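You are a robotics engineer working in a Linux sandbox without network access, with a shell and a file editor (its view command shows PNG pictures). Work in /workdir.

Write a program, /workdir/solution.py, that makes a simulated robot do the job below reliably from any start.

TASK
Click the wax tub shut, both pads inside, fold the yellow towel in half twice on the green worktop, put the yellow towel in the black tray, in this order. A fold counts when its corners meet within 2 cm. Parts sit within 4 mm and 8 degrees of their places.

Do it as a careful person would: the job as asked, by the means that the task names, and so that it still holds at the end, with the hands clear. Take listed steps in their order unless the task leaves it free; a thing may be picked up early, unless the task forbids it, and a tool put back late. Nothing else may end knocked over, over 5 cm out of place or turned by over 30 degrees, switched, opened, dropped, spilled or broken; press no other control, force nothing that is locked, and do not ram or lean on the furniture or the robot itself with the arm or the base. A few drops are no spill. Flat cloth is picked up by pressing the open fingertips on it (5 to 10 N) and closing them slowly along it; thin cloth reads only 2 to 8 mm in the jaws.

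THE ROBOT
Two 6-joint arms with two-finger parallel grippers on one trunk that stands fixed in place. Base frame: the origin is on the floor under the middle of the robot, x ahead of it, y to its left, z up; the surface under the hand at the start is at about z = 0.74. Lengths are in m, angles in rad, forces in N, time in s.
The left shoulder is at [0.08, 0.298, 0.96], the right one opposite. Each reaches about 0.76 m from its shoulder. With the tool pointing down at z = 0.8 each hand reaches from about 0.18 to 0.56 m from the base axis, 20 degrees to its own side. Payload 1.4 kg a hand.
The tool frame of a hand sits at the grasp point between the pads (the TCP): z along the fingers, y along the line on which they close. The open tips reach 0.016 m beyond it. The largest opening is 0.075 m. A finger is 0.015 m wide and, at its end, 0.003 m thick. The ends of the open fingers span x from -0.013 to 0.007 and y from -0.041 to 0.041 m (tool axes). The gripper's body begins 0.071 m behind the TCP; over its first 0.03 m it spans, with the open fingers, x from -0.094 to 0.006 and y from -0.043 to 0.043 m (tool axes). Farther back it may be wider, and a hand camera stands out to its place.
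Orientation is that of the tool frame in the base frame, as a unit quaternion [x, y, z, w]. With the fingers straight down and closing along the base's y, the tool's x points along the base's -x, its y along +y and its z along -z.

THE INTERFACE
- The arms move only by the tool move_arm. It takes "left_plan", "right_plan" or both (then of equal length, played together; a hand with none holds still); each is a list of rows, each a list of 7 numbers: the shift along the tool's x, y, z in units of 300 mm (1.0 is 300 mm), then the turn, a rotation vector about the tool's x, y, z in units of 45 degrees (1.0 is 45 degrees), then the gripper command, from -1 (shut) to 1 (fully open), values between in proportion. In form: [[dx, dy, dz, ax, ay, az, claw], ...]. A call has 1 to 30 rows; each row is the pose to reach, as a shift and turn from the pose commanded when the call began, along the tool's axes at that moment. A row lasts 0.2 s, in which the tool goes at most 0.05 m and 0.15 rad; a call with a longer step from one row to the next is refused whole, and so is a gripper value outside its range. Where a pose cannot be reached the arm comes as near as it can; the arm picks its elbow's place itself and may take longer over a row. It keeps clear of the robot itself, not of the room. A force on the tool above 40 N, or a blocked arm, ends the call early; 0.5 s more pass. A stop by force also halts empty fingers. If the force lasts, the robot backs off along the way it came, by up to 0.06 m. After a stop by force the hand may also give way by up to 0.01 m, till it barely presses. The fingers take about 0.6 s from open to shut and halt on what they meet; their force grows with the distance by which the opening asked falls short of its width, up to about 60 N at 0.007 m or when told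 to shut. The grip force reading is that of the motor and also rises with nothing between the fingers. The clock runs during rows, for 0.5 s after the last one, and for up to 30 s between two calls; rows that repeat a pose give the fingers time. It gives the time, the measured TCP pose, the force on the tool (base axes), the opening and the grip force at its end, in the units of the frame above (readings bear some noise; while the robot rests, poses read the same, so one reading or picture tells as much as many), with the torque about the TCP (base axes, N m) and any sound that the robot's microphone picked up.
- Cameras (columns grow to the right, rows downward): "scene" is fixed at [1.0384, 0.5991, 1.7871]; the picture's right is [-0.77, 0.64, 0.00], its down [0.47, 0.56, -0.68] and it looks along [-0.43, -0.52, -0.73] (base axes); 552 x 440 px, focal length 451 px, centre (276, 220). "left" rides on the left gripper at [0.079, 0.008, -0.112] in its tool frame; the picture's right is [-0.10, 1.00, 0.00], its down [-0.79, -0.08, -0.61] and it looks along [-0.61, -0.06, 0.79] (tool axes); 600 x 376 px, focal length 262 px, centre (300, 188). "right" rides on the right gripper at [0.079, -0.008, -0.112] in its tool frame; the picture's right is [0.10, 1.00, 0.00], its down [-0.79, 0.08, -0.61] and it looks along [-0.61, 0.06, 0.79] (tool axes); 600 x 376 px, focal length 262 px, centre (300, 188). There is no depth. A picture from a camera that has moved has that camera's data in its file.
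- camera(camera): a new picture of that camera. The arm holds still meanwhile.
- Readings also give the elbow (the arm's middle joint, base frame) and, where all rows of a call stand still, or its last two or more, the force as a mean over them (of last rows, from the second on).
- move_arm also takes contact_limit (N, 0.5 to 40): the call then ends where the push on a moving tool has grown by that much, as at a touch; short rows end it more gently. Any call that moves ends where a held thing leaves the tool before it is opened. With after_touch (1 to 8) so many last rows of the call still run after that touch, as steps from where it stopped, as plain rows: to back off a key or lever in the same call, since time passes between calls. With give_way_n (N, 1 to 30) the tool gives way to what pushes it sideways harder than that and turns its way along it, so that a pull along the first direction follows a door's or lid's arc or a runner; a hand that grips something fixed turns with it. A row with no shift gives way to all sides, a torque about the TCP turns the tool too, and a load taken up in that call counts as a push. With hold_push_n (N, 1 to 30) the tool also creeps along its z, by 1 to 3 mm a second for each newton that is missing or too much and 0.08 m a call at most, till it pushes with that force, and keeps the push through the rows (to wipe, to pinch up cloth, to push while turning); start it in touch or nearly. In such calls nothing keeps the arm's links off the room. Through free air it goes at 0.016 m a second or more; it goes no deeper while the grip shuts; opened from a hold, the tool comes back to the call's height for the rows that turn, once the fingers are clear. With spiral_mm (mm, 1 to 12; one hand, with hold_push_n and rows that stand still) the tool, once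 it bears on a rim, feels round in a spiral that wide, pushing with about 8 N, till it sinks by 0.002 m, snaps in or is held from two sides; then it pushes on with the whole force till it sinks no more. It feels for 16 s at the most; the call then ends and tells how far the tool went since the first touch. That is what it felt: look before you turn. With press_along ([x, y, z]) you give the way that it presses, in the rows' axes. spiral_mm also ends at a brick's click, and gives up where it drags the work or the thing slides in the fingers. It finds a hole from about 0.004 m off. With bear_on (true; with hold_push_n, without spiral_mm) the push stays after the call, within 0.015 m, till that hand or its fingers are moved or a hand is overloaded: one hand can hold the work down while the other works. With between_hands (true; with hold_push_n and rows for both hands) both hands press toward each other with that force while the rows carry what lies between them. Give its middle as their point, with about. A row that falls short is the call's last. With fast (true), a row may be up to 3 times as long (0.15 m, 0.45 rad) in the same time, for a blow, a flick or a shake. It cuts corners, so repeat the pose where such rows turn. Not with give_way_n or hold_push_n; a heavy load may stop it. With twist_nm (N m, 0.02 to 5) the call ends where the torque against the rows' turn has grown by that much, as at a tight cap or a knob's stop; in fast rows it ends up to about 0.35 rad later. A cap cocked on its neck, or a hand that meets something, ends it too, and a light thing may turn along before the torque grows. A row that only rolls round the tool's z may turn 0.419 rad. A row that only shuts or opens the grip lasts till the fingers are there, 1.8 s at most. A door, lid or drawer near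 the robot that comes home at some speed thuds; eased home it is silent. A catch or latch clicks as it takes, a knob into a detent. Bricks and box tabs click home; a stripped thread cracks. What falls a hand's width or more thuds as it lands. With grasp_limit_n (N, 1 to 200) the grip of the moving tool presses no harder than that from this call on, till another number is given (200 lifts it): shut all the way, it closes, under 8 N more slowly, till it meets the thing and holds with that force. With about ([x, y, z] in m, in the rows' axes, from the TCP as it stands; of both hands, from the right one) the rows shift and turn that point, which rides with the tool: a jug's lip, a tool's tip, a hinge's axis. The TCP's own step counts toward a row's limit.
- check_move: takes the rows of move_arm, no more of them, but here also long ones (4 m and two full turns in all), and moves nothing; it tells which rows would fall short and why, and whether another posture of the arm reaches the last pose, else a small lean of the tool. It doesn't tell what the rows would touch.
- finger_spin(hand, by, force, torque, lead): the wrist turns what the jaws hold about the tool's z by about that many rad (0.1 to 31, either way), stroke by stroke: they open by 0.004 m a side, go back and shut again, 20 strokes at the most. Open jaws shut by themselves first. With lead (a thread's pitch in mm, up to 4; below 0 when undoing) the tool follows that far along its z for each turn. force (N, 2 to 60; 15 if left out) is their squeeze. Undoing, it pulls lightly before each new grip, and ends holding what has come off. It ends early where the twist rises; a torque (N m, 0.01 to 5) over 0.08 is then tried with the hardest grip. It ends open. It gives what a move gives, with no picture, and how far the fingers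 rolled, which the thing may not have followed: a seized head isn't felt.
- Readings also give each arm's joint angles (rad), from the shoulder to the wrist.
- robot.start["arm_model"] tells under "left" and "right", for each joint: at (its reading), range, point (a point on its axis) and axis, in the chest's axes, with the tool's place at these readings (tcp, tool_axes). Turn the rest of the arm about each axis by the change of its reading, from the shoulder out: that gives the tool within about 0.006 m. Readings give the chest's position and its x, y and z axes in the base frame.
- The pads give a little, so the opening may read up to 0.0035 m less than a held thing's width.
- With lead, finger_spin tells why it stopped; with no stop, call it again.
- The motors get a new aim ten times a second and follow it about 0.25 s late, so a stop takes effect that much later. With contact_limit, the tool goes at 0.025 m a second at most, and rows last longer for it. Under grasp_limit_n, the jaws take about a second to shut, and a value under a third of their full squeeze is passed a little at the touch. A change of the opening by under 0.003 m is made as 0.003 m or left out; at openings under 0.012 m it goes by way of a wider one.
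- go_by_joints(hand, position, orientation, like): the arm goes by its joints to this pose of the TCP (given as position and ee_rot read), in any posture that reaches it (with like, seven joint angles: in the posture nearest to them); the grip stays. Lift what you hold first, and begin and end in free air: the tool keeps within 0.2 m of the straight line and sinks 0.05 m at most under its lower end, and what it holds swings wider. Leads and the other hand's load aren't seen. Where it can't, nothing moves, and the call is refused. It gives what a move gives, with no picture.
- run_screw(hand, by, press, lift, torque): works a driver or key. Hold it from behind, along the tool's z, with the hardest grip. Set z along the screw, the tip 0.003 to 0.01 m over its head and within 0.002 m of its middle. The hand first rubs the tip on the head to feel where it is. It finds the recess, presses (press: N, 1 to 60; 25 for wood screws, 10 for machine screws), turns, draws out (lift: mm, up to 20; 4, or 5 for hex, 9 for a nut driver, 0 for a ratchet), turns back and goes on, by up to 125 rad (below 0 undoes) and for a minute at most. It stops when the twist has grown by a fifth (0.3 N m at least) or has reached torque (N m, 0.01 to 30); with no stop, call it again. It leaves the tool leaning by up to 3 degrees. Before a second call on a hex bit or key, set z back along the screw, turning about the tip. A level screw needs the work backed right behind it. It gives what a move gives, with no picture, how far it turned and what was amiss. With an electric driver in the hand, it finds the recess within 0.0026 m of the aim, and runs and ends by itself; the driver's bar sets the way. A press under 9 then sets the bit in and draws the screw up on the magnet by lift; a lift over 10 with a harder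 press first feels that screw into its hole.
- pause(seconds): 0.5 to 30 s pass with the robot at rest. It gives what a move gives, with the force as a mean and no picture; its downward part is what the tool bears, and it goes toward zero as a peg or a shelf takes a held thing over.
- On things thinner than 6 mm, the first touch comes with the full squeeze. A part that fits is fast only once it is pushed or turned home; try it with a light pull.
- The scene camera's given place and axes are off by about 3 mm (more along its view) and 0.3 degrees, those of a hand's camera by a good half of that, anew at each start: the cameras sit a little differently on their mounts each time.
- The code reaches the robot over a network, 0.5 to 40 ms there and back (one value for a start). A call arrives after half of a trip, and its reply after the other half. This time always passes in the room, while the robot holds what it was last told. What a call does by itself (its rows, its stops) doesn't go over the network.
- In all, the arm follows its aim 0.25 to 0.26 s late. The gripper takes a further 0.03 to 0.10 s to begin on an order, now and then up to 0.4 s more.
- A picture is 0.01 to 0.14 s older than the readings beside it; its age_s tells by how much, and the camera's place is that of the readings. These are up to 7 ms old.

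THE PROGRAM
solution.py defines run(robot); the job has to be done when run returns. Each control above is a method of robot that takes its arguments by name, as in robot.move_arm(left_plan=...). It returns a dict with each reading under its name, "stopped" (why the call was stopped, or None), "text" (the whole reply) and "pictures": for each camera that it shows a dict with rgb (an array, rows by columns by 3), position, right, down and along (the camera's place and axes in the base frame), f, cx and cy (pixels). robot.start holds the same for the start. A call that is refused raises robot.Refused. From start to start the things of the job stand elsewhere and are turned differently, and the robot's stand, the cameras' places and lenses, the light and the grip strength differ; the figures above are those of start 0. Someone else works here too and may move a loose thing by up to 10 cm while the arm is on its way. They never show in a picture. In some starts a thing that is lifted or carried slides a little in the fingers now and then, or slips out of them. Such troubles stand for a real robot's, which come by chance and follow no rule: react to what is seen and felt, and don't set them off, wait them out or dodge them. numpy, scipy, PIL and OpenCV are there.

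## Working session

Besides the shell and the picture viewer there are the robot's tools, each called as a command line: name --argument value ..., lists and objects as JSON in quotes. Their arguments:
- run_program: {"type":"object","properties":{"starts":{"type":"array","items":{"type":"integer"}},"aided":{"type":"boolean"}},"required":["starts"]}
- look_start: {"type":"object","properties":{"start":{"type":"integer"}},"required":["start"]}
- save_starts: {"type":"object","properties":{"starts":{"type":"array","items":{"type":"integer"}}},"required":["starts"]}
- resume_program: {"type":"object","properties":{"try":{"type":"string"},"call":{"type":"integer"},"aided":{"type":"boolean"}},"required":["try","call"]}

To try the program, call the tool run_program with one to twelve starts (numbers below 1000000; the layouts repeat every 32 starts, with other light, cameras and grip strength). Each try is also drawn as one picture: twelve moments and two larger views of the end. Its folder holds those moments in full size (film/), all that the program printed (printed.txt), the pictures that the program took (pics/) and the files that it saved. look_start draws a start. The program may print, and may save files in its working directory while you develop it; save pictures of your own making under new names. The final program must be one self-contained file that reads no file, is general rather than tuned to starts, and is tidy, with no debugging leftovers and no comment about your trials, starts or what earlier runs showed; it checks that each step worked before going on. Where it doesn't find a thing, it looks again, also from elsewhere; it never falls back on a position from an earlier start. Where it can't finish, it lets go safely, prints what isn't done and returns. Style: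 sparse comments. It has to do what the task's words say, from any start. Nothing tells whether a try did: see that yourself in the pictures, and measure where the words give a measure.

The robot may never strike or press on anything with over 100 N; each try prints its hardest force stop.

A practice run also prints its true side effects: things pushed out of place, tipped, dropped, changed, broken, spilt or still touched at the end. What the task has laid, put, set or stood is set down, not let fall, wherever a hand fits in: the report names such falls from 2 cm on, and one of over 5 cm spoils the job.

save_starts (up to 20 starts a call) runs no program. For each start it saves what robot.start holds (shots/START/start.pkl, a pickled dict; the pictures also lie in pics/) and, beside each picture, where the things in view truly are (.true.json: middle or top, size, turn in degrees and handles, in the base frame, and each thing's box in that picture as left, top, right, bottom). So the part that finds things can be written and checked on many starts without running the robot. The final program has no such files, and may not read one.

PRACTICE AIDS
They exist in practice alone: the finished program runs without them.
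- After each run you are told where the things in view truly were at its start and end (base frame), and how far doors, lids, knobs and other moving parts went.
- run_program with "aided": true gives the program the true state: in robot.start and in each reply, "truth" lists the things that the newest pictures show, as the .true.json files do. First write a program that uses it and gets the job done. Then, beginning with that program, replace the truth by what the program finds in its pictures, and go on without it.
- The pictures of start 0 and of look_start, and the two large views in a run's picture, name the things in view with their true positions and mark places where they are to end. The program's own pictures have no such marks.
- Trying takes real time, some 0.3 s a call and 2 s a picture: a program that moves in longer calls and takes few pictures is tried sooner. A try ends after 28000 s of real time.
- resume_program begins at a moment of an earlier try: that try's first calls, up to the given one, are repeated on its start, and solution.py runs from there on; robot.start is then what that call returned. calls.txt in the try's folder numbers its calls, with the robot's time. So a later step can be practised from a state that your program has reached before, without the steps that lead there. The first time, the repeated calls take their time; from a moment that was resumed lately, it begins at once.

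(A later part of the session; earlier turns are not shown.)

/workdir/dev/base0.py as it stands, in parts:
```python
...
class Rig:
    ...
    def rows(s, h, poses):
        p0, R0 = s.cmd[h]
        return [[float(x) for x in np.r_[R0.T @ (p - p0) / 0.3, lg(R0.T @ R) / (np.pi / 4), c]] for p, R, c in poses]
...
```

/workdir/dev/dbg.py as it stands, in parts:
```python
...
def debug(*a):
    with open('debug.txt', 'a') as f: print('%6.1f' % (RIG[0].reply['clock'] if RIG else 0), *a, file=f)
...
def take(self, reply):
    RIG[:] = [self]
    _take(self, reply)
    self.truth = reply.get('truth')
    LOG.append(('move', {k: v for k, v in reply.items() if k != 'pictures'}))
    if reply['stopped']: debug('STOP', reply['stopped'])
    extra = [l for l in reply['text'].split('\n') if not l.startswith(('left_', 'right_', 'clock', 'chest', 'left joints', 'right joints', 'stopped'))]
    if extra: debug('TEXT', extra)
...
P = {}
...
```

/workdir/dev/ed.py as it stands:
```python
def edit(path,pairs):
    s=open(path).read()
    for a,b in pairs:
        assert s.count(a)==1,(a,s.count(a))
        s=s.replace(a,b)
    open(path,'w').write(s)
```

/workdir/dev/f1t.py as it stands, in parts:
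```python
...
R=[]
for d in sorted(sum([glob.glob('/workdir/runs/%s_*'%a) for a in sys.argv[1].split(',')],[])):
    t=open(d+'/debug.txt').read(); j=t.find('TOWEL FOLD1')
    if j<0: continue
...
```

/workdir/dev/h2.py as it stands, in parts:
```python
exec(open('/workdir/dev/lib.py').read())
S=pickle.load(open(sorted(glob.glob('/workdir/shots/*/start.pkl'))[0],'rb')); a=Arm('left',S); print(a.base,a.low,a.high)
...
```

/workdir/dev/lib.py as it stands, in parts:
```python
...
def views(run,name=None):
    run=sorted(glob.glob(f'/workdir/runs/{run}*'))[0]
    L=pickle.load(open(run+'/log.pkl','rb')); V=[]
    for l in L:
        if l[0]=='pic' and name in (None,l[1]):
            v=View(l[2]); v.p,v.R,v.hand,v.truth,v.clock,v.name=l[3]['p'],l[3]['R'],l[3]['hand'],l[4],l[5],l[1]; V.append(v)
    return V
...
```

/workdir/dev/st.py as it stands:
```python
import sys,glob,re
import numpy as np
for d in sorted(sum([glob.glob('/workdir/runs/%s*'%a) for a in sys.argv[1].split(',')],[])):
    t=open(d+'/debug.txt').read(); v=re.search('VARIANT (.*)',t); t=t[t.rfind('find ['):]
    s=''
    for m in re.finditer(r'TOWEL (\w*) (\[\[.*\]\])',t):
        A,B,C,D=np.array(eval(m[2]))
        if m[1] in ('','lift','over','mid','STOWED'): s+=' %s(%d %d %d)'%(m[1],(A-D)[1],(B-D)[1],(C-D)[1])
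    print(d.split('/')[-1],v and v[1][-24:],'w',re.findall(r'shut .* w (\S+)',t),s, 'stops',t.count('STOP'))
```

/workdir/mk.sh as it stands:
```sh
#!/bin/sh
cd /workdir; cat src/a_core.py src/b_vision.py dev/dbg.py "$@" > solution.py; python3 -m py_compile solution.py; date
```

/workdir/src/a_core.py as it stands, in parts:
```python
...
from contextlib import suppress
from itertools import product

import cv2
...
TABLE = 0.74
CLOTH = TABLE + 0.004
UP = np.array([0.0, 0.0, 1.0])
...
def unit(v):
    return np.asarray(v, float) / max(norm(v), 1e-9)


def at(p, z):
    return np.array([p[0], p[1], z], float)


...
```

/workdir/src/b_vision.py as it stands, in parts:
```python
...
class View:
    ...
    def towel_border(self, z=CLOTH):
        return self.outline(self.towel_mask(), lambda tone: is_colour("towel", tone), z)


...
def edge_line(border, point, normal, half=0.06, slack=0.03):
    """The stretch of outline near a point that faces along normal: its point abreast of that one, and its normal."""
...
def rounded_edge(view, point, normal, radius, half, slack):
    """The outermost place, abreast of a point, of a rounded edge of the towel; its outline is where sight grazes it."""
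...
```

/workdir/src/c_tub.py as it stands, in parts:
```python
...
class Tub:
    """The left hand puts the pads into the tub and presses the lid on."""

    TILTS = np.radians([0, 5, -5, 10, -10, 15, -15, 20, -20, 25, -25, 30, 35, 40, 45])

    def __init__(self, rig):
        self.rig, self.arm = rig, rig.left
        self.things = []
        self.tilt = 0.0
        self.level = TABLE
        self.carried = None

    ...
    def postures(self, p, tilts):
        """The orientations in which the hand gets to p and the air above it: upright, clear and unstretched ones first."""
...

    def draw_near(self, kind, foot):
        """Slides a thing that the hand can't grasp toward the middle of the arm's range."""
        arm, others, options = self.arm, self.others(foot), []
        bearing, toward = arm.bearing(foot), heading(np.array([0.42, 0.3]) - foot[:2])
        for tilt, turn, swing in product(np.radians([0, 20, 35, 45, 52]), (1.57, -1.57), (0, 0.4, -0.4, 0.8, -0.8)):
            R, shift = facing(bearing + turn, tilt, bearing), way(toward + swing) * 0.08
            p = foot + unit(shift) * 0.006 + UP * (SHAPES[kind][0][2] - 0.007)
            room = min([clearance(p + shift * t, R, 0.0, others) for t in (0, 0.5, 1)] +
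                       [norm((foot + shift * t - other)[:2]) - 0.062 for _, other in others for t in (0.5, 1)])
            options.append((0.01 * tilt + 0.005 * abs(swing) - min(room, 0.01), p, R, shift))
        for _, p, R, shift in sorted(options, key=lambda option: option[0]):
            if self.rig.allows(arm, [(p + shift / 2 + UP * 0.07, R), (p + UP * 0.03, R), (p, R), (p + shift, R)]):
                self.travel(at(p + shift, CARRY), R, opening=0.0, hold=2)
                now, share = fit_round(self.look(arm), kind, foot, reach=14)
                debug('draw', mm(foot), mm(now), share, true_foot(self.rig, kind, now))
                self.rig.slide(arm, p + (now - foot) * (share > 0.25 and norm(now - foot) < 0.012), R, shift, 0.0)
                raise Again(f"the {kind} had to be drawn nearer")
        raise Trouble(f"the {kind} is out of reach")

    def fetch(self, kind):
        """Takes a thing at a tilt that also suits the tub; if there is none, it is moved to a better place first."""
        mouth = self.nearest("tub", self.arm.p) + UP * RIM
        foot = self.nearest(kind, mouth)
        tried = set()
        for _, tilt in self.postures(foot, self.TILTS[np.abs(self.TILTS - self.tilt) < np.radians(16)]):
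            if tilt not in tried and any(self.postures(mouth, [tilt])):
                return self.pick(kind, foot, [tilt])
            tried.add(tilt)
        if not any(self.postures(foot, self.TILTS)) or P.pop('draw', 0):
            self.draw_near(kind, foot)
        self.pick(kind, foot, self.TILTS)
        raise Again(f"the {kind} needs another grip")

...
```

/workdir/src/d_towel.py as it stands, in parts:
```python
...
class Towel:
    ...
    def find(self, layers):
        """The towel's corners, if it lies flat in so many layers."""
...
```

```bash
cd /workdir && python3 - <<'E'
exec(open('dev/ed.py').read())
s=open('src/c_tub.py').read()
i=s.index('    def draw_near'); j=s.index('    def fetch')
open('src/c_tub.py','w').write(s[:i]+s[j:])
edit('src/c_tub.py',[('''        if not any(self.postures(foot, self.TILTS)) or P.pop('draw', 0):
            self.draw_near(kind, foot)
''',''),('35, 40, 45])','35, 40, 45, 48])')])
edit('src/a_core.py',[('from itertools import product\n','')])
edit('dev/dbg.py',[("'right joints', 'stopped'))","'right joints', 'stopped', 'stops so far'))")])
E
echo "{'all': {}}" > dev/variants.txt; ./mk.sh src/c_tub.py src/d_towel.py src/e_survey.py src/f_main.py
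```

```text
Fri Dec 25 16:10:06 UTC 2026
```

run_program --starts '[128,140,141,142,143,144,145,146,147,148,149,150]' --aided true

```text
start 128: the program ran to its end; ended at 207 s after 199 calls; force stops 0; side effects: none; picture: runs/038_start128/film.png
truly, at the start (base frame, m): wax tub middle [0.521, 0.421, 0.772], turned -122.0 degrees; wax pad middle [0.546, 0.19, 0.748], turned -23.0 degrees; wax pad middle [0.328, 0.356, 0.748], turned 1.0 degrees; tub lid middle [0.442, 0.222, 0.747], turned 128.0 degrees; yellow towel middle [0.498, -0.047, 0.744], its own corners [[0.304, 0.104, 0.744], [0.338, -0.238, 0.743], [0.693, -0.206, 0.745], [0.656, 0.147, 0.744]], 97% lying open; green worktop top [0.602, -0.05, 0.74], turned -90.0 degrees; black tray top [0.46, -0.4, 0.744], turned -90.0 degrees
truly, at the end (base frame, m): wax tub middle [0.52, 0.422, 0.772], turned -123.0 degrees; tub lid middle [0.52, 0.422, 0.799], turned 75.0 degrees; yellow towel middle [0.461, -0.4, 0.756], its own corners [[0.546, -0.313, 0.752], [0.547, -0.313, 0.758], [0.55, -0.326, 0.764], [0.549, -0.316, 0.747]], 26% lying open; green worktop top [0.602, -0.05, 0.74], turned -90.0 degrees; black tray top [0.46, -0.4, 0.744], turned -90.0 degrees; black tray middle [0.46, -0.4, 0.76], turned -90.0 degrees

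start 140: the program ran to its end; ended at 215 s after 219 calls; force stops 0; side effects: none; picture: runs/038_start140/film.png
truly, at the start (base frame, m): wax tub middle [0.291, 0.423, 0.772], turned 179.0 degrees; wax pad middle [0.339, 0.567, 0.748], turned 116.0 degrees; wax pad middle [0.33, 0.327, 0.748], turned -132.0 degrees; tub lid middle [0.546, 0.355, 0.747], turned 164.0 degrees; yellow towel middle [0.479, 0.054, 0.744], its own corners [[0.289, 0.209, 0.744], [0.315, -0.134, 0.743], [0.671, -0.109, 0.745], [0.641, 0.245, 0.744]], 98% lying open; green worktop top [0.552, 0.05, 0.74], turned -90.0 degrees; black tray top [0.41, -0.3, 0.744], turned -90.0 degrees; black tray middle [0.41, -0.3, 0.76], turned -90.0 degrees
truly, at the end (base frame, m): wax tub middle [0.289, 0.422, 0.772], turned 179.0 degrees; tub lid middle [0.289, 0.422, 0.799], turned -175.0 degrees; yellow towel middle [0.413, -0.304, 0.756], its own corners [[0.497, -0.218, 0.751], [0.503, -0.214, 0.753], [0.5, -0.228, 0.765], [0.498, -0.225, 0.747]], 27% lying open; green worktop top [0.552, 0.05, 0.74], turned -90.0 degrees; black tray top [0.41, -0.3, 0.744], turned -90.0 degrees; black tray middle [0.41, -0.3, 0.76], turned -90.0 degrees

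start 141: the program ran to its end; ended at 230 s after 213 calls; force stops 0; side effects: none; picture: runs/038_start141/film.png
truly, at the start (base frame, m): wax tub middle [0.321, 0.298, 0.772], turned 103.0 degrees; wax pad middle [0.533, 0.477, 0.748], turned 91.0 degrees; wax pad middle [0.515, 0.34, 0.748], turned 45.0 degrees; tub lid middle [0.343, 0.492, 0.747], turned -7.0 degrees; yellow towel middle [0.552, 0.073, 0.744], its own corners [[0.38, 0.248, 0.744], [0.368, -0.095, 0.743], [0.725, -0.111, 0.745], [0.734, 0.245, 0.744]], 98% lying open; green worktop top [0.602, 0.05, 0.74], turned -90.0 degrees; black tray top [0.46, -0.3, 0.744], turned -90.0 degrees; black tray middle [0.46, -0.3, 0.76], turned -90.0 degrees
truly, at the end (base frame, m): wax tub middle [0.32, 0.299, 0.772], turned 103.0 degrees; tub lid middle [0.32, 0.299, 0.799], turned -42.0 degrees; yellow towel middle [0.458, -0.305, 0.757], its own corners [[0.547, -0.23, 0.752], [0.556, -0.226, 0.75], [0.559, -0.239, 0.762], [0.543, -0.229, 0.747]], 26% lying open; green worktop top [0.602, 0.05, 0.74], turned -90.0 degrees; black tray top [0.46, -0.3, 0.744], turned -90.0 degrees; black tray middle [0.46, -0.3, 0.76], turned -90.0 degrees

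start 142: the program ran to its end; ended at 218 s after 205 calls; force stops 0; side effects: none; picture: runs/038_start142/film.png
truly, at the start (base frame, m): wax tub middle [0.494, 0.206, 0.772], turned 133.0 degrees; wax pad middle [0.29, 0.193, 0.748], turned 155.0 degrees; wax pad middle [0.461, 0.355, 0.748], turned -132.0 degrees; tub lid middle [0.321, 0.313, 0.747], turned 43.0 degrees; yellow towel middle [0.458, -0.081, 0.744], its own corners [[0.256, 0.057, 0.744], [0.31, -0.281, 0.743], [0.663, -0.228, 0.745], [0.604, 0.123, 0.744]], 98% lying open; green worktop top [0.552, -0.1, 0.74], turned -90.0 degrees; black tray top [0.41, -0.45, 0.744], turned -90.0 degrees; red tray middle [0.31, 0.81, 0.753], turned -90.0 degrees
truly, at the end (base frame, m): wax tub middle [0.493, 0.208, 0.772], turned 133.0 degrees; tub lid middle [0.493, 0.208, 0.799], turned 28.0 degrees; yellow towel middle [0.415, -0.449, 0.756], its own corners [[0.504, -0.364, 0.752], [0.497, -0.358, 0.754], [0.502, -0.374, 0.765], [0.504, -0.367, 0.747]], 25% lying open; green worktop top [0.552, -0.1, 0.74], turned -90.0 degrees; black tray top [0.41, -0.45, 0.744], turned -90.0 degrees; black tray middle [0.41, -0.45, 0.76], turned -90.0 degrees

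start 143: the program ran to its end; ended at 225 s after 228 calls; force stops 0; side effects: none; picture: runs/038_start143/film.png
truly, at the start (base frame, m): wax tub middle [0.274, 0.189, 0.772], turned -72.0 degrees; wax pad middle [0.563, 0.268, 0.748], turned 122.0 degrees; wax pad middle [0.241, 0.109, 0.748], turned -9.0 degrees; tub lid middle [0.316, 0.079, 0.747], turned -176.0 degrees; yellow towel middle [0.492, -0.143, 0.744], its own corners [[0.287, -0.008, 0.744], [0.347, -0.346, 0.743], [0.699, -0.286, 0.745], [0.634, 0.064, 0.744]], 98% lying open; green worktop top [0.502, -0.15, 0.74], turned -90.0 degrees; black tray top [0.36, -0.5, 0.744], turned -90.0 degrees; black tray middle [0.36, -0.5, 0.76], turned -90.0 degrees
truly, at the end (base frame, m): wax tub middle [0.272, 0.19, 0.772], turned -72.0 degrees; tub lid middle [0.272, 0.19, 0.799], turned -162.0 degrees; yellow towel middle [0.364, -0.5, 0.756], its own corners [[0.447, -0.41, 0.751], [0.449, -0.406, 0.756], [0.448, -0.423, 0.765], [0.448, -0.418, 0.747]], 26% lying open; green worktop top [0.502, -0.15, 0.74], turned -90.0 degrees; black tray top [0.36, -0.5, 0.744], turned -90.0 degrees; black tray middle [0.36, -0.5, 0.76], turned -90.0 degrees; red tray middle [0.26, 0.76, 0.753], turned -90.0 degrees

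start 144: the program ran to its end; ended at 228 s after 218 calls; force stops 0; side effects: none; picture: runs/038_start144/film.png
truly, at the start (base frame, m): wax tub middle [0.318, 0.327, 0.772], turned 90.0 degrees; wax pad middle [0.619, 0.377, 0.748], turned 49.0 degrees; wax pad middle [0.52, 0.328, 0.748], turned 89.0 degrees; tub lid middle [0.348, 0.503, 0.747], turned -145.0 degrees; yellow towel middle [0.446, 0.048, 0.744], its own corners [[0.258, 0.206, 0.744], [0.278, -0.137, 0.743], [0.635, -0.119, 0.745], [0.611, 0.236, 0.744]], 97% lying open; green worktop top [0.552, 0.0, 0.74], turned -90.0 degrees; black tray top [0.41, -0.35, 0.744], turned -90.0 degrees; black tray middle [0.41, -0.35, 0.76], turned -90.0 degrees
truly, at the end (base frame, m): wax tub middle [0.317, 0.327, 0.772], turned 90.0 degrees; tub lid middle [0.317, 0.327, 0.799], turned -175.0 degrees; yellow towel middle [0.408, -0.355, 0.757], its own corners [[0.493, -0.274, 0.753], [0.51, -0.282, 0.753], [0.511, -0.297, 0.759], [0.497, -0.274, 0.748]], 26% lying open; green worktop top [0.552, 0.0, 0.74], turned -90.0 degrees; black tray top [0.41, -0.35, 0.744], turned -90.0 degrees; black tray middle [0.41, -0.35, 0.76], turned -90.0 degrees

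start 145: the program ran to its end; ended at 208 s after 198 calls; force stops 0; side effects: none; picture: runs/038_start145/film.png
truly, at the start (base frame, m): wax tub middle [0.53, 0.262, 0.772], turned 104.0 degrees; wax pad middle [0.428, 0.327, 0.748], turned 67.0 degrees; wax pad middle [0.315, 0.404, 0.748], turned 23.0 degrees; tub lid middle [0.322, 0.304, 0.747], turned -85.0 degrees; yellow towel middle [0.539, 0.043, 0.744], its own corners [[0.351, 0.201, 0.744], [0.372, -0.142, 0.743], [0.728, -0.124, 0.745], [0.704, 0.231, 0.744]], 98% lying open; green worktop top [0.602, 0.0, 0.74], turned -90.0 degrees; black tray top [0.46, -0.35, 0.744], turned -90.0 degrees; black tray middle [0.46, -0.35, 0.76], turned -90.0 degrees
truly, at the end (base frame, m): wax tub middle [0.529, 0.26, 0.772], turned 104.0 degrees; tub lid middle [0.529, 0.26, 0.799], turned -30.0 degrees; yellow towel middle [0.469, -0.358, 0.756], its own corners [[0.545, -0.265, 0.752], [0.554, -0.269, 0.753], [0.553, -0.281, 0.764], [0.55, -0.266, 0.747]], 26% lying open; green worktop top [0.602, 0.0, 0.74], turned -90.0 degrees; black tray top [0.46, -0.35, 0.744], turned -90.0 degrees; black tray middle [0.46, -0.35, 0.76], turned -90.0 degrees

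start 146: the program ran to its end; ended at 224 s after 210 calls; force stops 0; side effects: none; picture: runs/038_start146/film.png
truly, at the start (base frame, m): wax tub middle [0.49, 0.23, 0.772], turned 114.0 degrees; wax pad middle [0.279, 0.173, 0.748], turned 61.0 degrees; wax pad middle [0.478, 0.42, 0.748], turned 56.0 degrees; tub lid middle [0.282, 0.287, 0.747], turned -72.0 degrees; yellow towel middle [0.465, -0.098, 0.744], its own corners [[0.271, 0.052, 0.744], [0.305, -0.29, 0.743], [0.661, -0.257, 0.745], [0.622, 0.097, 0.744]], 98% lying open; green worktop top [0.552, -0.1, 0.74], turned -90.0 degrees; black tray top [0.41, -0.45, 0.744], turned -90.0 degrees
truly, at the end (base frame, m): wax tub middle [0.489, 0.23, 0.772], turned 113.0 degrees; tub lid middle [0.489, 0.23, 0.799], turned -80.0 degrees; yellow towel middle [0.416, -0.45, 0.756], its own corners [[0.509, -0.369, 0.753], [0.508, -0.368, 0.759], [0.508, -0.379, 0.765], [0.505, -0.37, 0.747]], 25% lying open; green worktop top [0.552, -0.1, 0.74], turned -90.0 degrees; black tray top [0.41, -0.45, 0.744], turned -90.0 degrees; black tray middle [0.41, -0.45, 0.76], turned -90.0 degrees

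start 147: the program ran to its end; ended at 275 s after 258 calls; force stops 0; side effects: none; picture: runs/038_start147/film.png
truly, at the start (base frame, m): wax tub middle [0.488, 0.405, 0.772], turned 141.0 degrees; wax pad middle [0.659, 0.239, 0.748], turned 0.0 degrees; wax pad middle [0.575, 0.167, 0.748], turned 83.0 degrees; tub lid middle [0.394, 0.114, 0.747], turned 21.0 degrees; yellow towel middle [0.594, -0.083, 0.744], its own corners [[0.394, 0.059, 0.744], [0.442, -0.281, 0.743], [0.796, -0.234, 0.745], [0.744, 0.118, 0.744]], 98% lying open; green worktop top [0.652, -0.1, 0.74], turned -90.0 degrees; black tray top [0.51, -0.45, 0.744], turned -90.0 degrees
truly, at the end (base frame, m): wax tub middle [0.487, 0.405, 0.772], turned 142.0 degrees; tub lid middle [0.487, 0.405, 0.799], turned 65.0 degrees; yellow towel middle [0.514, -0.449, 0.756], its own corners [[0.596, -0.359, 0.752], [0.599, -0.363, 0.757], [0.6, -0.374, 0.764], [0.601, -0.362, 0.747]], 25% lying open; green worktop top [0.652, -0.1, 0.74], turned -90.0 degrees; black tray top [0.51, -0.45, 0.744], turned -90.0 degrees; black tray middle [0.51, -0.45, 0.76], turned -90.0 degrees

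start 148: the program ran to its end; ended at 237 s after 220 calls; force stops 0; side effects: none; picture: runs/038_start148/film.png
truly, at the start (base frame, m): wax tub middle [0.353, 0.288, 0.772], turned -43.0 degrees; wax pad middle [0.306, 0.179, 0.748], turned -144.0 degrees; wax pad middle [0.528, 0.341, 0.748], turned 2.0 degrees; tub lid middle [0.339, 0.379, 0.747], turned -93.0 degrees; yellow towel middle [0.458, -0.028, 0.744], its own corners [[0.264, 0.123, 0.744], [0.298, -0.219, 0.743], [0.653, -0.187, 0.745], [0.616, 0.166, 0.744]], 97% lying open; green worktop top [0.552, -0.05, 0.74], turned -90.0 degrees; black tray top [0.41, -0.4, 0.744], turned -90.0 degrees; black tray middle [0.41, -0.4, 0.76], turned -90.0 degrees
truly, at the end (base frame, m): wax tub middle [0.354, 0.288, 0.772], turned -43.0 degrees; tub lid middle [0.354, 0.288, 0.799], turned -131.0 degrees; yellow towel middle [0.411, -0.401, 0.756], its own corners [[0.495, -0.313, 0.753], [0.507, -0.33, 0.748], [0.511, -0.346, 0.761], [0.501, -0.315, 0.748]], 27% lying open; green worktop top [0.552, -0.05, 0.74], turned -90.0 degrees; black tray top [0.41, -0.4, 0.744], turned -90.0 degrees; black tray middle [0.41, -0.4, 0.76], turned -90.0 degrees

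start 149: the program ran to its end; ended at 234 s after 228 calls; force stops 0; side effects: none; picture: runs/038_start149/film.png
truly, at the start (base frame, m): wax tub middle [0.29, 0.226, 0.772], turned -106.0 degrees; wax pad middle [0.328, 0.371, 0.748], turned -167.0 degrees; wax pad middle [0.631, 0.326, 0.748], turned -173.0 degrees; tub lid middle [0.398, 0.267, 0.747], turned -28.0 degrees; yellow towel middle [0.456, -0.043, 0.744], its own corners [[0.256, 0.098, 0.744], [0.305, -0.241, 0.743], [0.659, -0.193, 0.745], [0.605, 0.159, 0.744]], 98% lying open; green worktop top [0.552, -0.05, 0.74], turned -90.0 degrees; black tray top [0.41, -0.4, 0.744], turned -90.0 degrees
truly, at the end (base frame, m): wax tub middle [0.312, 0.309, 0.772], turned -103.0 degrees; tub lid middle [0.312, 0.309, 0.799], turned -20.0 degrees; yellow towel middle [0.417, -0.396, 0.756], its own corners [[0.506, -0.312, 0.752], [0.506, -0.31, 0.758], [0.509, -0.323, 0.764], [0.504, -0.317, 0.747]], 25% lying open; green worktop top [0.552, -0.05, 0.74], turned -90.0 degrees; black tray top [0.41, -0.4, 0.744], turned -90.0 degrees; black tray middle [0.41, -0.4, 0.76], turned -90.0 degrees

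start 150: the program ran to its end; ended at 222 s after 214 calls; force stops 0; side effects: none; picture: runs/038_start150/film.png
truly, at the start (base frame, m): wax tub middle [0.308, 0.513, 0.772], turned -179.0 degrees; wax pad middle [0.348, 0.246, 0.748], turned 36.0 degrees; wax pad middle [0.491, 0.424, 0.748], turned 131.0 degrees; tub lid middle [0.335, 0.374, 0.747], turned -47.0 degrees; yellow towel middle [0.431, 0.003, 0.744], its own corners [[0.233, 0.148, 0.744], [0.276, -0.192, 0.743], [0.631, -0.151, 0.745], [0.584, 0.202, 0.744]], 98% lying open; green worktop top [0.502, 0.0, 0.74], turned -90.0 degrees; black tray top [0.36, -0.35, 0.744], turned -90.0 degrees
truly, at the end (base frame, m): wax tub middle [0.309, 0.514, 0.772], turned -178.0 degrees; tub lid middle [0.309, 0.514, 0.799], turned -17.0 degrees; yellow towel middle [0.368, -0.35, 0.756], its own corners [[0.455, -0.267, 0.752], [0.454, -0.262, 0.757], [0.458, -0.279, 0.765], [0.456, -0.266, 0.747]], 26% lying open; green worktop top [0.502, 0.0, 0.74], turned -90.0 degrees; black tray top [0.36, -0.35, 0.744], turned -90.0 degrees; black tray middle [0.36, -0.35, 0.76], turned -90.0 degrees
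```

```bash
cd /workdir && python3 dev/cr.py 038 | grep -v VARIANT
```

```text
== 038_start128
   FOLD1 max 14 A-D [-4 3 8] B-C [ 1 14 6] top 0.76 w3.7/3.0 l-8/-17@135 r5/0@135 l0/3@146 r3/1@135
   FOLD2 max 12 A[-4 3 5] B[-6 0 11] C[-4 -9 17] D@[502 -5 743] top 0.77 pitch0 w6.7 rNon/6@128 lean-11
  STOWED max 14 A[-3 3 5] B[-2 3 11] C[ 1 -10 17] D@[ 549 -316 747] top 0.773 w11.5
== 038_start140
   FOLD1 max 18 A-D [-1 4 7] B-C [ 8 16 13] top 0.758 w4.9/3.9 l-25/-21@135 rNon/1@135 l16/8@151 r6/0@135
   FOLD2 max 11 A[1 4 5] B[6 4 9] C[-3 -2 21] D@[511 75 743] top 0.772 pitch20 w7.0 r4/11@128 lean-11
  STOWED max 14 A[-1 7 4] B[ 5 11 6] C[ 2 -3 18] D@[ 498 -225 747] top 0.772 w12.0
== 038_start141
   FOLD1 max  9 A-D [-2 2 12] B-C [ 0 9 11] top 0.758 w4.0/2.6 lNon/-15@135 r6/3@135 l5/6@146 r7/5@135
   FOLD2 max 11 A[0 2 5] B[4 7 9] C[ 2 -4 18] D@[507 73 743] top 0.775 pitch16 w7.6 r12/13@128 lean-10
  STOWED max 19 A[ 4 -1 5] B[13 3 3] C[ 16 -10 15] D@[ 543 -229 747] top 0.777 w11.6
== 038_start142
   FOLD1 max 16 A-D [0 2 7] B-C [-4 16 10] top 0.76 w4.0/2.4 l-14/-22@135 r9/2@135 l19/2@150 r16/7@135
   FOLD2 max 12 A[0 2 5] B[-9 2 11] C[-7 -8 20] D@[521 -48 743] top 0.77 pitch0 w8.8 r-16/14@128 lean-11
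  STOWED max 17 A[0 3 5] B[-7 9 7] C[-2 -7 18] D@[ 504 -367 747] top 0.773 w12.0
== 038_start143
   FOLD1 max 17 A-D [-1 8 10] B-C [ 4 17 11] top 0.758 w3.8/3.5 l-9/-23@135 r3/5@135 l7/3@148 r5/7@135
   FOLD2 max 14 A[-1 7 4] B[-1 8 10] C[-6 -5 19] D@[513 -72 743] top 0.767 pitch0 w7.5 r10/33@128 rNon/13@117 lean-11
  STOWED max 17 A[-1 8 4] B[ 1 12 9] C[ 0 -5 18] D@[ 448 -418 747] top 0.772 w12.5
== 038_start144
   56.0 AGAIN the pad needs another grip
   FOLD1 max 15 A-D [-14 4 15] B-C [ 1 12 8] top 0.761 w5.0/3.4 l-4/-13@135 r2/-2@135
   FOLD2 max 21 A[-11 6 5] B[-1 3 8] C[ 0 -12 15] D@[514 31 744] top 0.779 pitch8 w7.3 r18/2@128 lean-9
  STOWED max 29 A[-4 0 5] B[13 -8 5] C[ 14 -23 11] D@[ 497 -274 748] top 0.78 w13.8
== 038_start145
   FOLD1 max 20 A-D [-7 5 5] B-C [11 17 12] top 0.758 w4.9/4.6 l3/0@135 rNon/4@135
   FOLD2 max 15 A[-6 5 3] B[-7 4 9] C[-14 -5 18] D@[502 25 744] top 0.775 pitch4 w6.6 r-11/8@128 lean-11
  STOWED max 18 A[-5 1 5] B[ 4 -3 6] C[ 3 -15 17] D@[ 550 -266 747] top 0.774 w12.7
== 038_start146
   FOLD1 max 15 A-D [ 1 3 10] B-C [ 1 15 5] top 0.76 w4.1/2.4 l-18/-24@135 r-5/-7@135 l6/0@151 r1/0@141
   FOLD2 max 11 A[2 3 6] B[-4 -1 13] C[-5 -6 19] D@[511 -55 743] top 0.77 pitch0 w6.2 r-4/10@128 lean-10
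  STOWED max 11 A[4 1 6] B[ 3 2 12] C[ 3 -9 18] D@[ 505 -370 747] top 0.775 w12.5
== 038_start147
   33.2 AGAIN the pad needs another grip
   78.2 AGAIN the pad has moved
   97.4 AGAIN the pad needs another grip
   FOLD1 max 16 A-D [-7 1 5] B-C [ 0 16 15] top 0.76 w3.0/3.7 l2/-7@135 r1/2@135
   FOLD2 max 12 A[-6 2 5] B[-6 0 11] C[-9 -8 20] D@[534 -49 743] top 0.77 pitch4 w6.9 rNon/6@128 lean-11
  STOWED max 16 A[-5 3 5] B[-2 -1 10] C[ -1 -12 17] D@[ 601 -362 747] top 0.773 w11.1
== 038_start148
   48.5 AGAIN the pad has moved
   FOLD1 max 13 A-D [-11 5 8] B-C [ 2 13 13] top 0.758 w4.1/3.1 l-3/-13@135 r8/-1@135
   FOLD2 max 21 A[-11 6 5] B[-6 0 8] C[ -4 -14 19] D@[516 -15 744] top 0.773 pitch0 w7.5 r-11/2@128 lean-11
  STOWED max 37 A[-6 2 5] B[ 6 -15 0] C[ 10 -31 13] D@[ 501 -315 748] top 0.775 w13.3
== 038_start149
   59.7 AGAIN the pad needs another grip
   FOLD1 max 13 A-D [-1 4 11] B-C [ 0 13 4] top 0.759 w4.2/4.2 l-13/-30@135 rNon/-5@135 l6/-6@151 rNon/1@135
   FOLD2 max 10 A[1 4 6] B[-3 2 11] C[-1 -6 17] D@[513 -1 743] top 0.771 pitch4 w6.1 r-13/8@128 lean-10
  STOWED max 13 A[2 5 5] B[ 2 7 11] C[ 5 -6 17] D@[ 504 -317 747] top 0.775 w11.4
== 038_start150
   FOLD1 max 11 A-D [-7 3 7] B-C [-2 11 15] top 0.76 w3.8/4.9 lNon/-8@135 rNon/5@135
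   FOLD2 max 14 A[-8 3 4] B[-12 7 7] C[-12 -6 18] D@[519 49 744] top 0.772 pitch12 w8.4 r-3/5@128 lean-11
  STOWED max 17 A[-1 -1 5] B[-2 4 10] C[ 2 -13 18] D@[ 456 -266 747] top 0.774 w12.5
```

```bash
cd /workdir && python3 dev/st.py 038 | cut -c1-12,16-; python3 dev/tags.py 038_start148,038_start144,038_start145,038_start128,038_start149 FOLD2:scene,over:scene,STOWED:scene,lift:right 340 4
```

```text
038_start128 w ['11.5']  (3 0 -9) lift(3 0 -8) over(3 4 -8) mid(3 3 -9) STOWED(3 3 -10) stops 0
038_start140 w ['12.2']  (4 4 -2) lift(4 4 -2) over(7 11 1) mid(7 11 -2) STOWED(7 11 -3) stops 1
038_start141 w ['12.2']  (2 7 -4) lift(2 7 -4) over(-1 3 -8) mid(-1 3 -9) STOWED(-1 3 -10) stops 0
038_start142 w ['12.0']  (2 2 -8) lift(2 3 -7) over(4 10 -4) mid(4 10 -5) STOWED(3 9 -7) stops 0
038_start143 w ['12.6']  (7 8 -5) lift(7 8 -5) over(8 12 -3) mid(8 12 -4) STOWED(8 12 -5) stops 0
038_start144 w ['13.8']  (6 3 -12) lift(6 3 -11) over(0 -9 -23) mid(-1 -9 -24) STOWED(0 -8 -23) stops 0
038_start145 w ['13.0']  (5 4 -5) lift(5 4 -4) over(1 -2 -12) mid(0 -3 -13) STOWED(1 -3 -15) stops 0
038_start146 w ['12.5']  (3 -1 -6) lift(3 0 -6) over(0 1 -7) mid(1 2 -7) STOWED(1 2 -9) stops 0
038_start147 w ['11.2']  (2 0 -8) lift(2 0 -7) over(4 0 -10) mid(3 -1 -11) STOWED(3 -1 -12) stops 0
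038_start148 w ['14.3']  (6 0 -14) lift(6 -1 -14) over(3 -16 -31) mid(3 -15 -30) STOWED(2 -15 -31) stops 0
038_start149 w ['11.4']  (4 2 -6) lift(4 3 -6) over(5 7 -5) mid(4 6 -6) STOWED(5 7 -6) stops 0
038_start150 w ['12.8']  (3 7 -6) lift(3 7 -6) over(-1 5 -8) mid(-1 4 -9) STOWED(-1 4 -13) stops 0
```

View /workdir/dev/v.png

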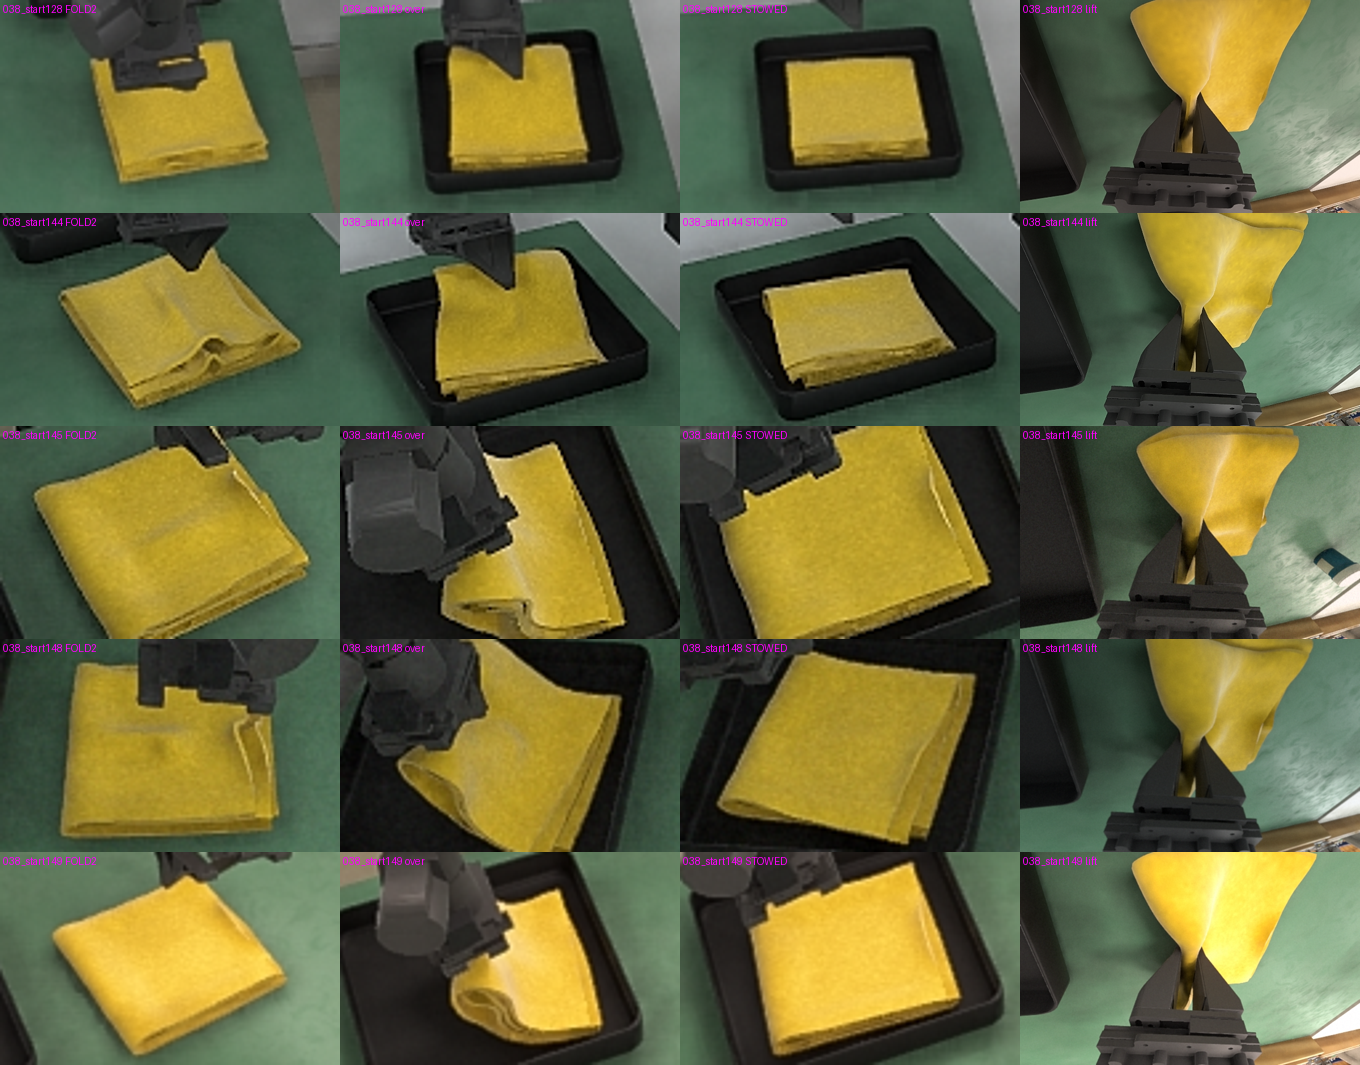

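```bash
cd /workdir && cat > dev/h3.py <<'E'
exec(open('/workdir/dev/lib.py').read())
import re
im=np.full((760,1300,3),255,np.uint8); rows=[]
for d in sorted(sum([glob.glob('/workdir/runs/%s_*'%a) for a in sys.argv[1].split(',')],[])):
    t=open(d+'/debug.txt').read(); m=re.findall(r'TOWEL STOWED (\[\[.*\]\])',t)
    if not m: continue
    S=np.array(eval(m[0])); cy=(S[2]-S[3])[1]
    tl,L=re.findall(r'(\S+) +TOWEL laid (\[\[.*\]\])',t)[-1]; L=np.array(eval(L))/1000
    pre=np.array(eval(re.findall(r'TOWEL  (\[\[.*\]\])',t)[1]))/1000
    V=[v for v in views(d.split('/')[-1],'right') if abs(v.clock-float(tl))<.3]
    if not V: continue
    v=V[-1]; v.arm=True; P,N=v.towel_border(TABLE+.012)
    left=unit(at(pre[3]-pre[2],0)); e=edge_line((P,N),L[3]-np.cross(left,UP)*.07,left,.07,.02); left=e[1] if e else left; ah=np.cross(left,UP)
    k=(np.abs(N@left)>.8)&(np.abs((P-L[3])@ah+.09)<.12)&(np.abs((P-L[3])@left+.09)<.14); rows.append((cy,d.split('/')[-1],np.c_[(P[k]-L[3])@ah,(P[k]-L[3])@left],(v.hand[0]-L[3])@np.c_[ah,left]))
rows.sort(key=lambda r:r[0])
for i,(cy,name,Q,h) in enumerate(rows):
    ox,oy=(i%6)*215+5,(i//6)*190+10
    cv2.putText(im,'%s C%d h%.0f'%(name[1:3]+'_'+name[9:],cy,h[1]*1000),(ox,oy+10),0,.45,(0,0,0))
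    for y in (-170,-180,-190): cv2.line(im,(ox,int(oy+100-(y+180)*4)),(ox+205,int(oy+100-(y+180)*4)),(200,200,200))
    for x,y in Q*1000:
        if -200<y<-160: cv2.circle(im,(int(ox+190+x),int(oy+100-(y+180)*4)),1,(200,0,0),-1)
        if -20<y<20: cv2.circle(im,(int(ox+190+x),int(oy+100-y*4)),0,(0,0,200),-1)
cv2.imwrite('/workdir/dev/v.png',im[...,::-1])
E
python3 dev/h3.py 036,038
```

```text
(no output)
```

View /workdir/dev/v.png

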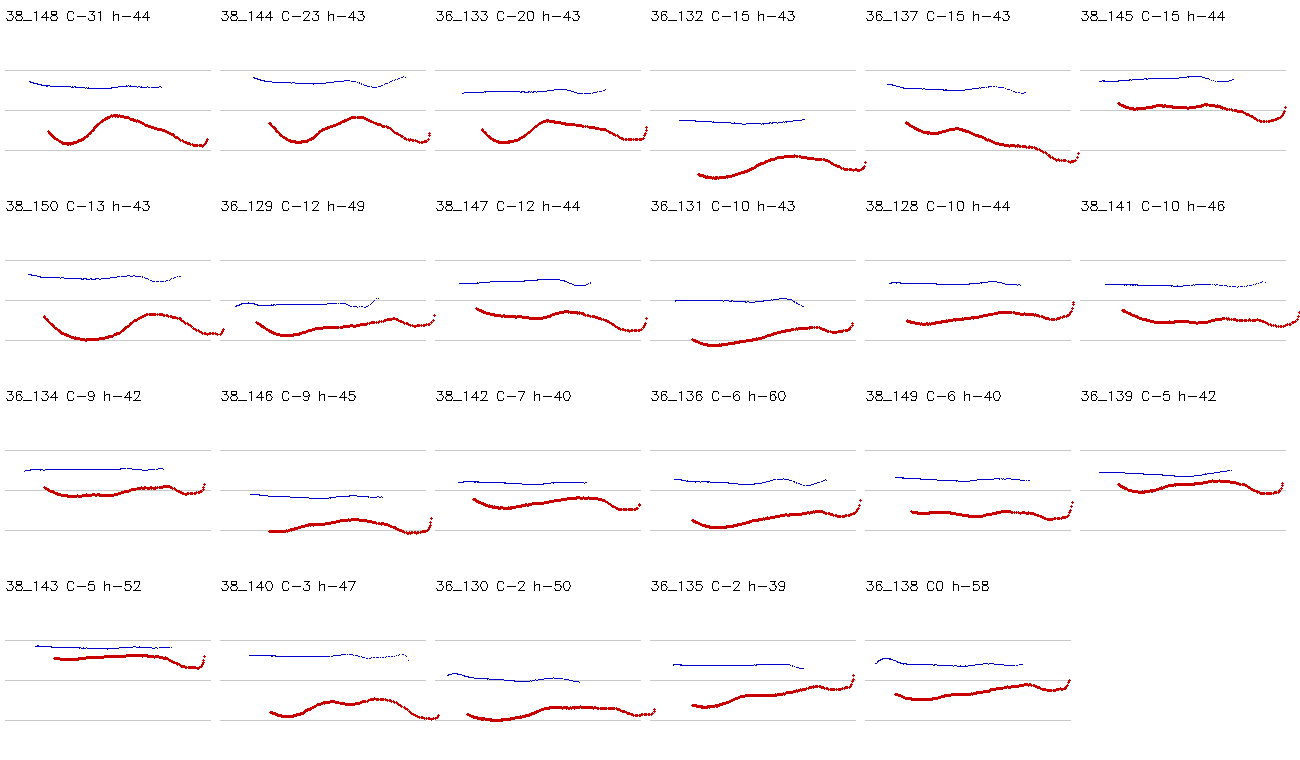

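```bash
cd /workdir && cat > dev/h4.py <<'E'
exec(open('/workdir/dev/lib.py').read())
import re
rows=[]
for d in sorted(sum([glob.glob('/workdir/runs/%s_*'%a) for a in sys.argv[1].split(',')],[])):
    t=open(d+'/debug.txt').read(); m=re.findall(r'TOWEL STOWED (\[\[.*\]\])',t)
    if not m: continue
    S=np.array(eval(m[0])); t2=t[t.find('MARK second_fold'):]
    pre=np.array(eval(re.findall(r'TOWEL  (\[\[.*\]\])',t2)[0]))/1000; s=''; W=views(d.split('/')[-1],'right')
    for tl,L in re.findall(r'(\S+) +TOWEL laid (\[\[.*\]\])',t2):
        L=np.array(eval(L))/1000
        v=[v for v in W if abs(v.clock-float(tl))<.3][-1]; v.arm=True
        left=unit(at(pre[3]-pre[2],0)); ah=np.cross(left,UP); o=[]
        for b,h in ((.042,.07),(.02,.018),(.08,.02),(.14,.02)):
            p=at(L[3]-ah*b,CLOTH)
            far=rounded_edge(v,p,left,.005,.1,.02); fold=rounded_edge(v,p-left*.178,-left,.017,h,.04)
            o.append(None if far is None or fold is None else round(356-2000*(far-fold)@left))
        s+=' %s'%o
    rows.append(((S[2]-S[3])[1],(S[1]-S[3])[1],d.split('/')[-1],s))
for r in sorted(rows): print(*r)
E
python3 dev/h4.py 035,036,038
```

```text
-40 -23 035_start5  [-30, -29, -30, -32]
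-31 -15 038_start148  [0, -4, 5, -4]
-23 -8 038_start144  [2, 1, 3, 4]
-23 -5 035_start3  [-1, -1, 0, None]
-21 -8 035_start26  [4, 5, 5, None]
-20 -5 036_start133  [7, 5, 8, 5]
-15 -3 038_start145  [5, 4, 7, 8]
-15 5 036_start132  [2, 2, 1, -4]
-15 6 036_start137  [-1, -4, 4, 7]
-13 4 038_start150  [5, 6, -1, 7]
-12 -1 038_start147  [5, 5, 6, 10]
-12 3 036_start129  [16, 18, 15, 13]
-11 3 035_start13  [4, 3, 6, 8]
-10 2 035_start27  [11, 11, 12, 6]
-10 3 038_start128  [6, 5, 5, 2]
-10 3 038_start141  [11, 11, 11, 14]
-10 6 036_start131  [4, 5, 1, None]
-9 2 038_start146  [7, 6, 8, 4]
-9 6 035_start7  [9, 8, 11, 3]
-9 7 036_start134  [11, 10, 9, 10]
-7 1 035_start11  [2, 1, 4, 0]
-7 9 038_start142  [12, 12, 11, 13]
-6 7 038_start149  [6, 6, 6, 8]
-6 10 035_start8  [10, 8, 11, None]
-6 11 036_start136  [29, 29, 27, 27] [0, 1, -2, -3]
-5 10 036_start139  [15, 12, 15, 14]
-5 12 038_start143  [32, 28, 37, 41] [10, 8, 11, 11]
-3 11 038_start140  [10, 9, 9, 5]
-2 11 036_start135  [8, 10, 7, 2]
-2 12 036_start130  [4, 3, 4, -1]
0 15 036_start138  [33, 32, 33, 30] [4, 4, 3, -1]
```

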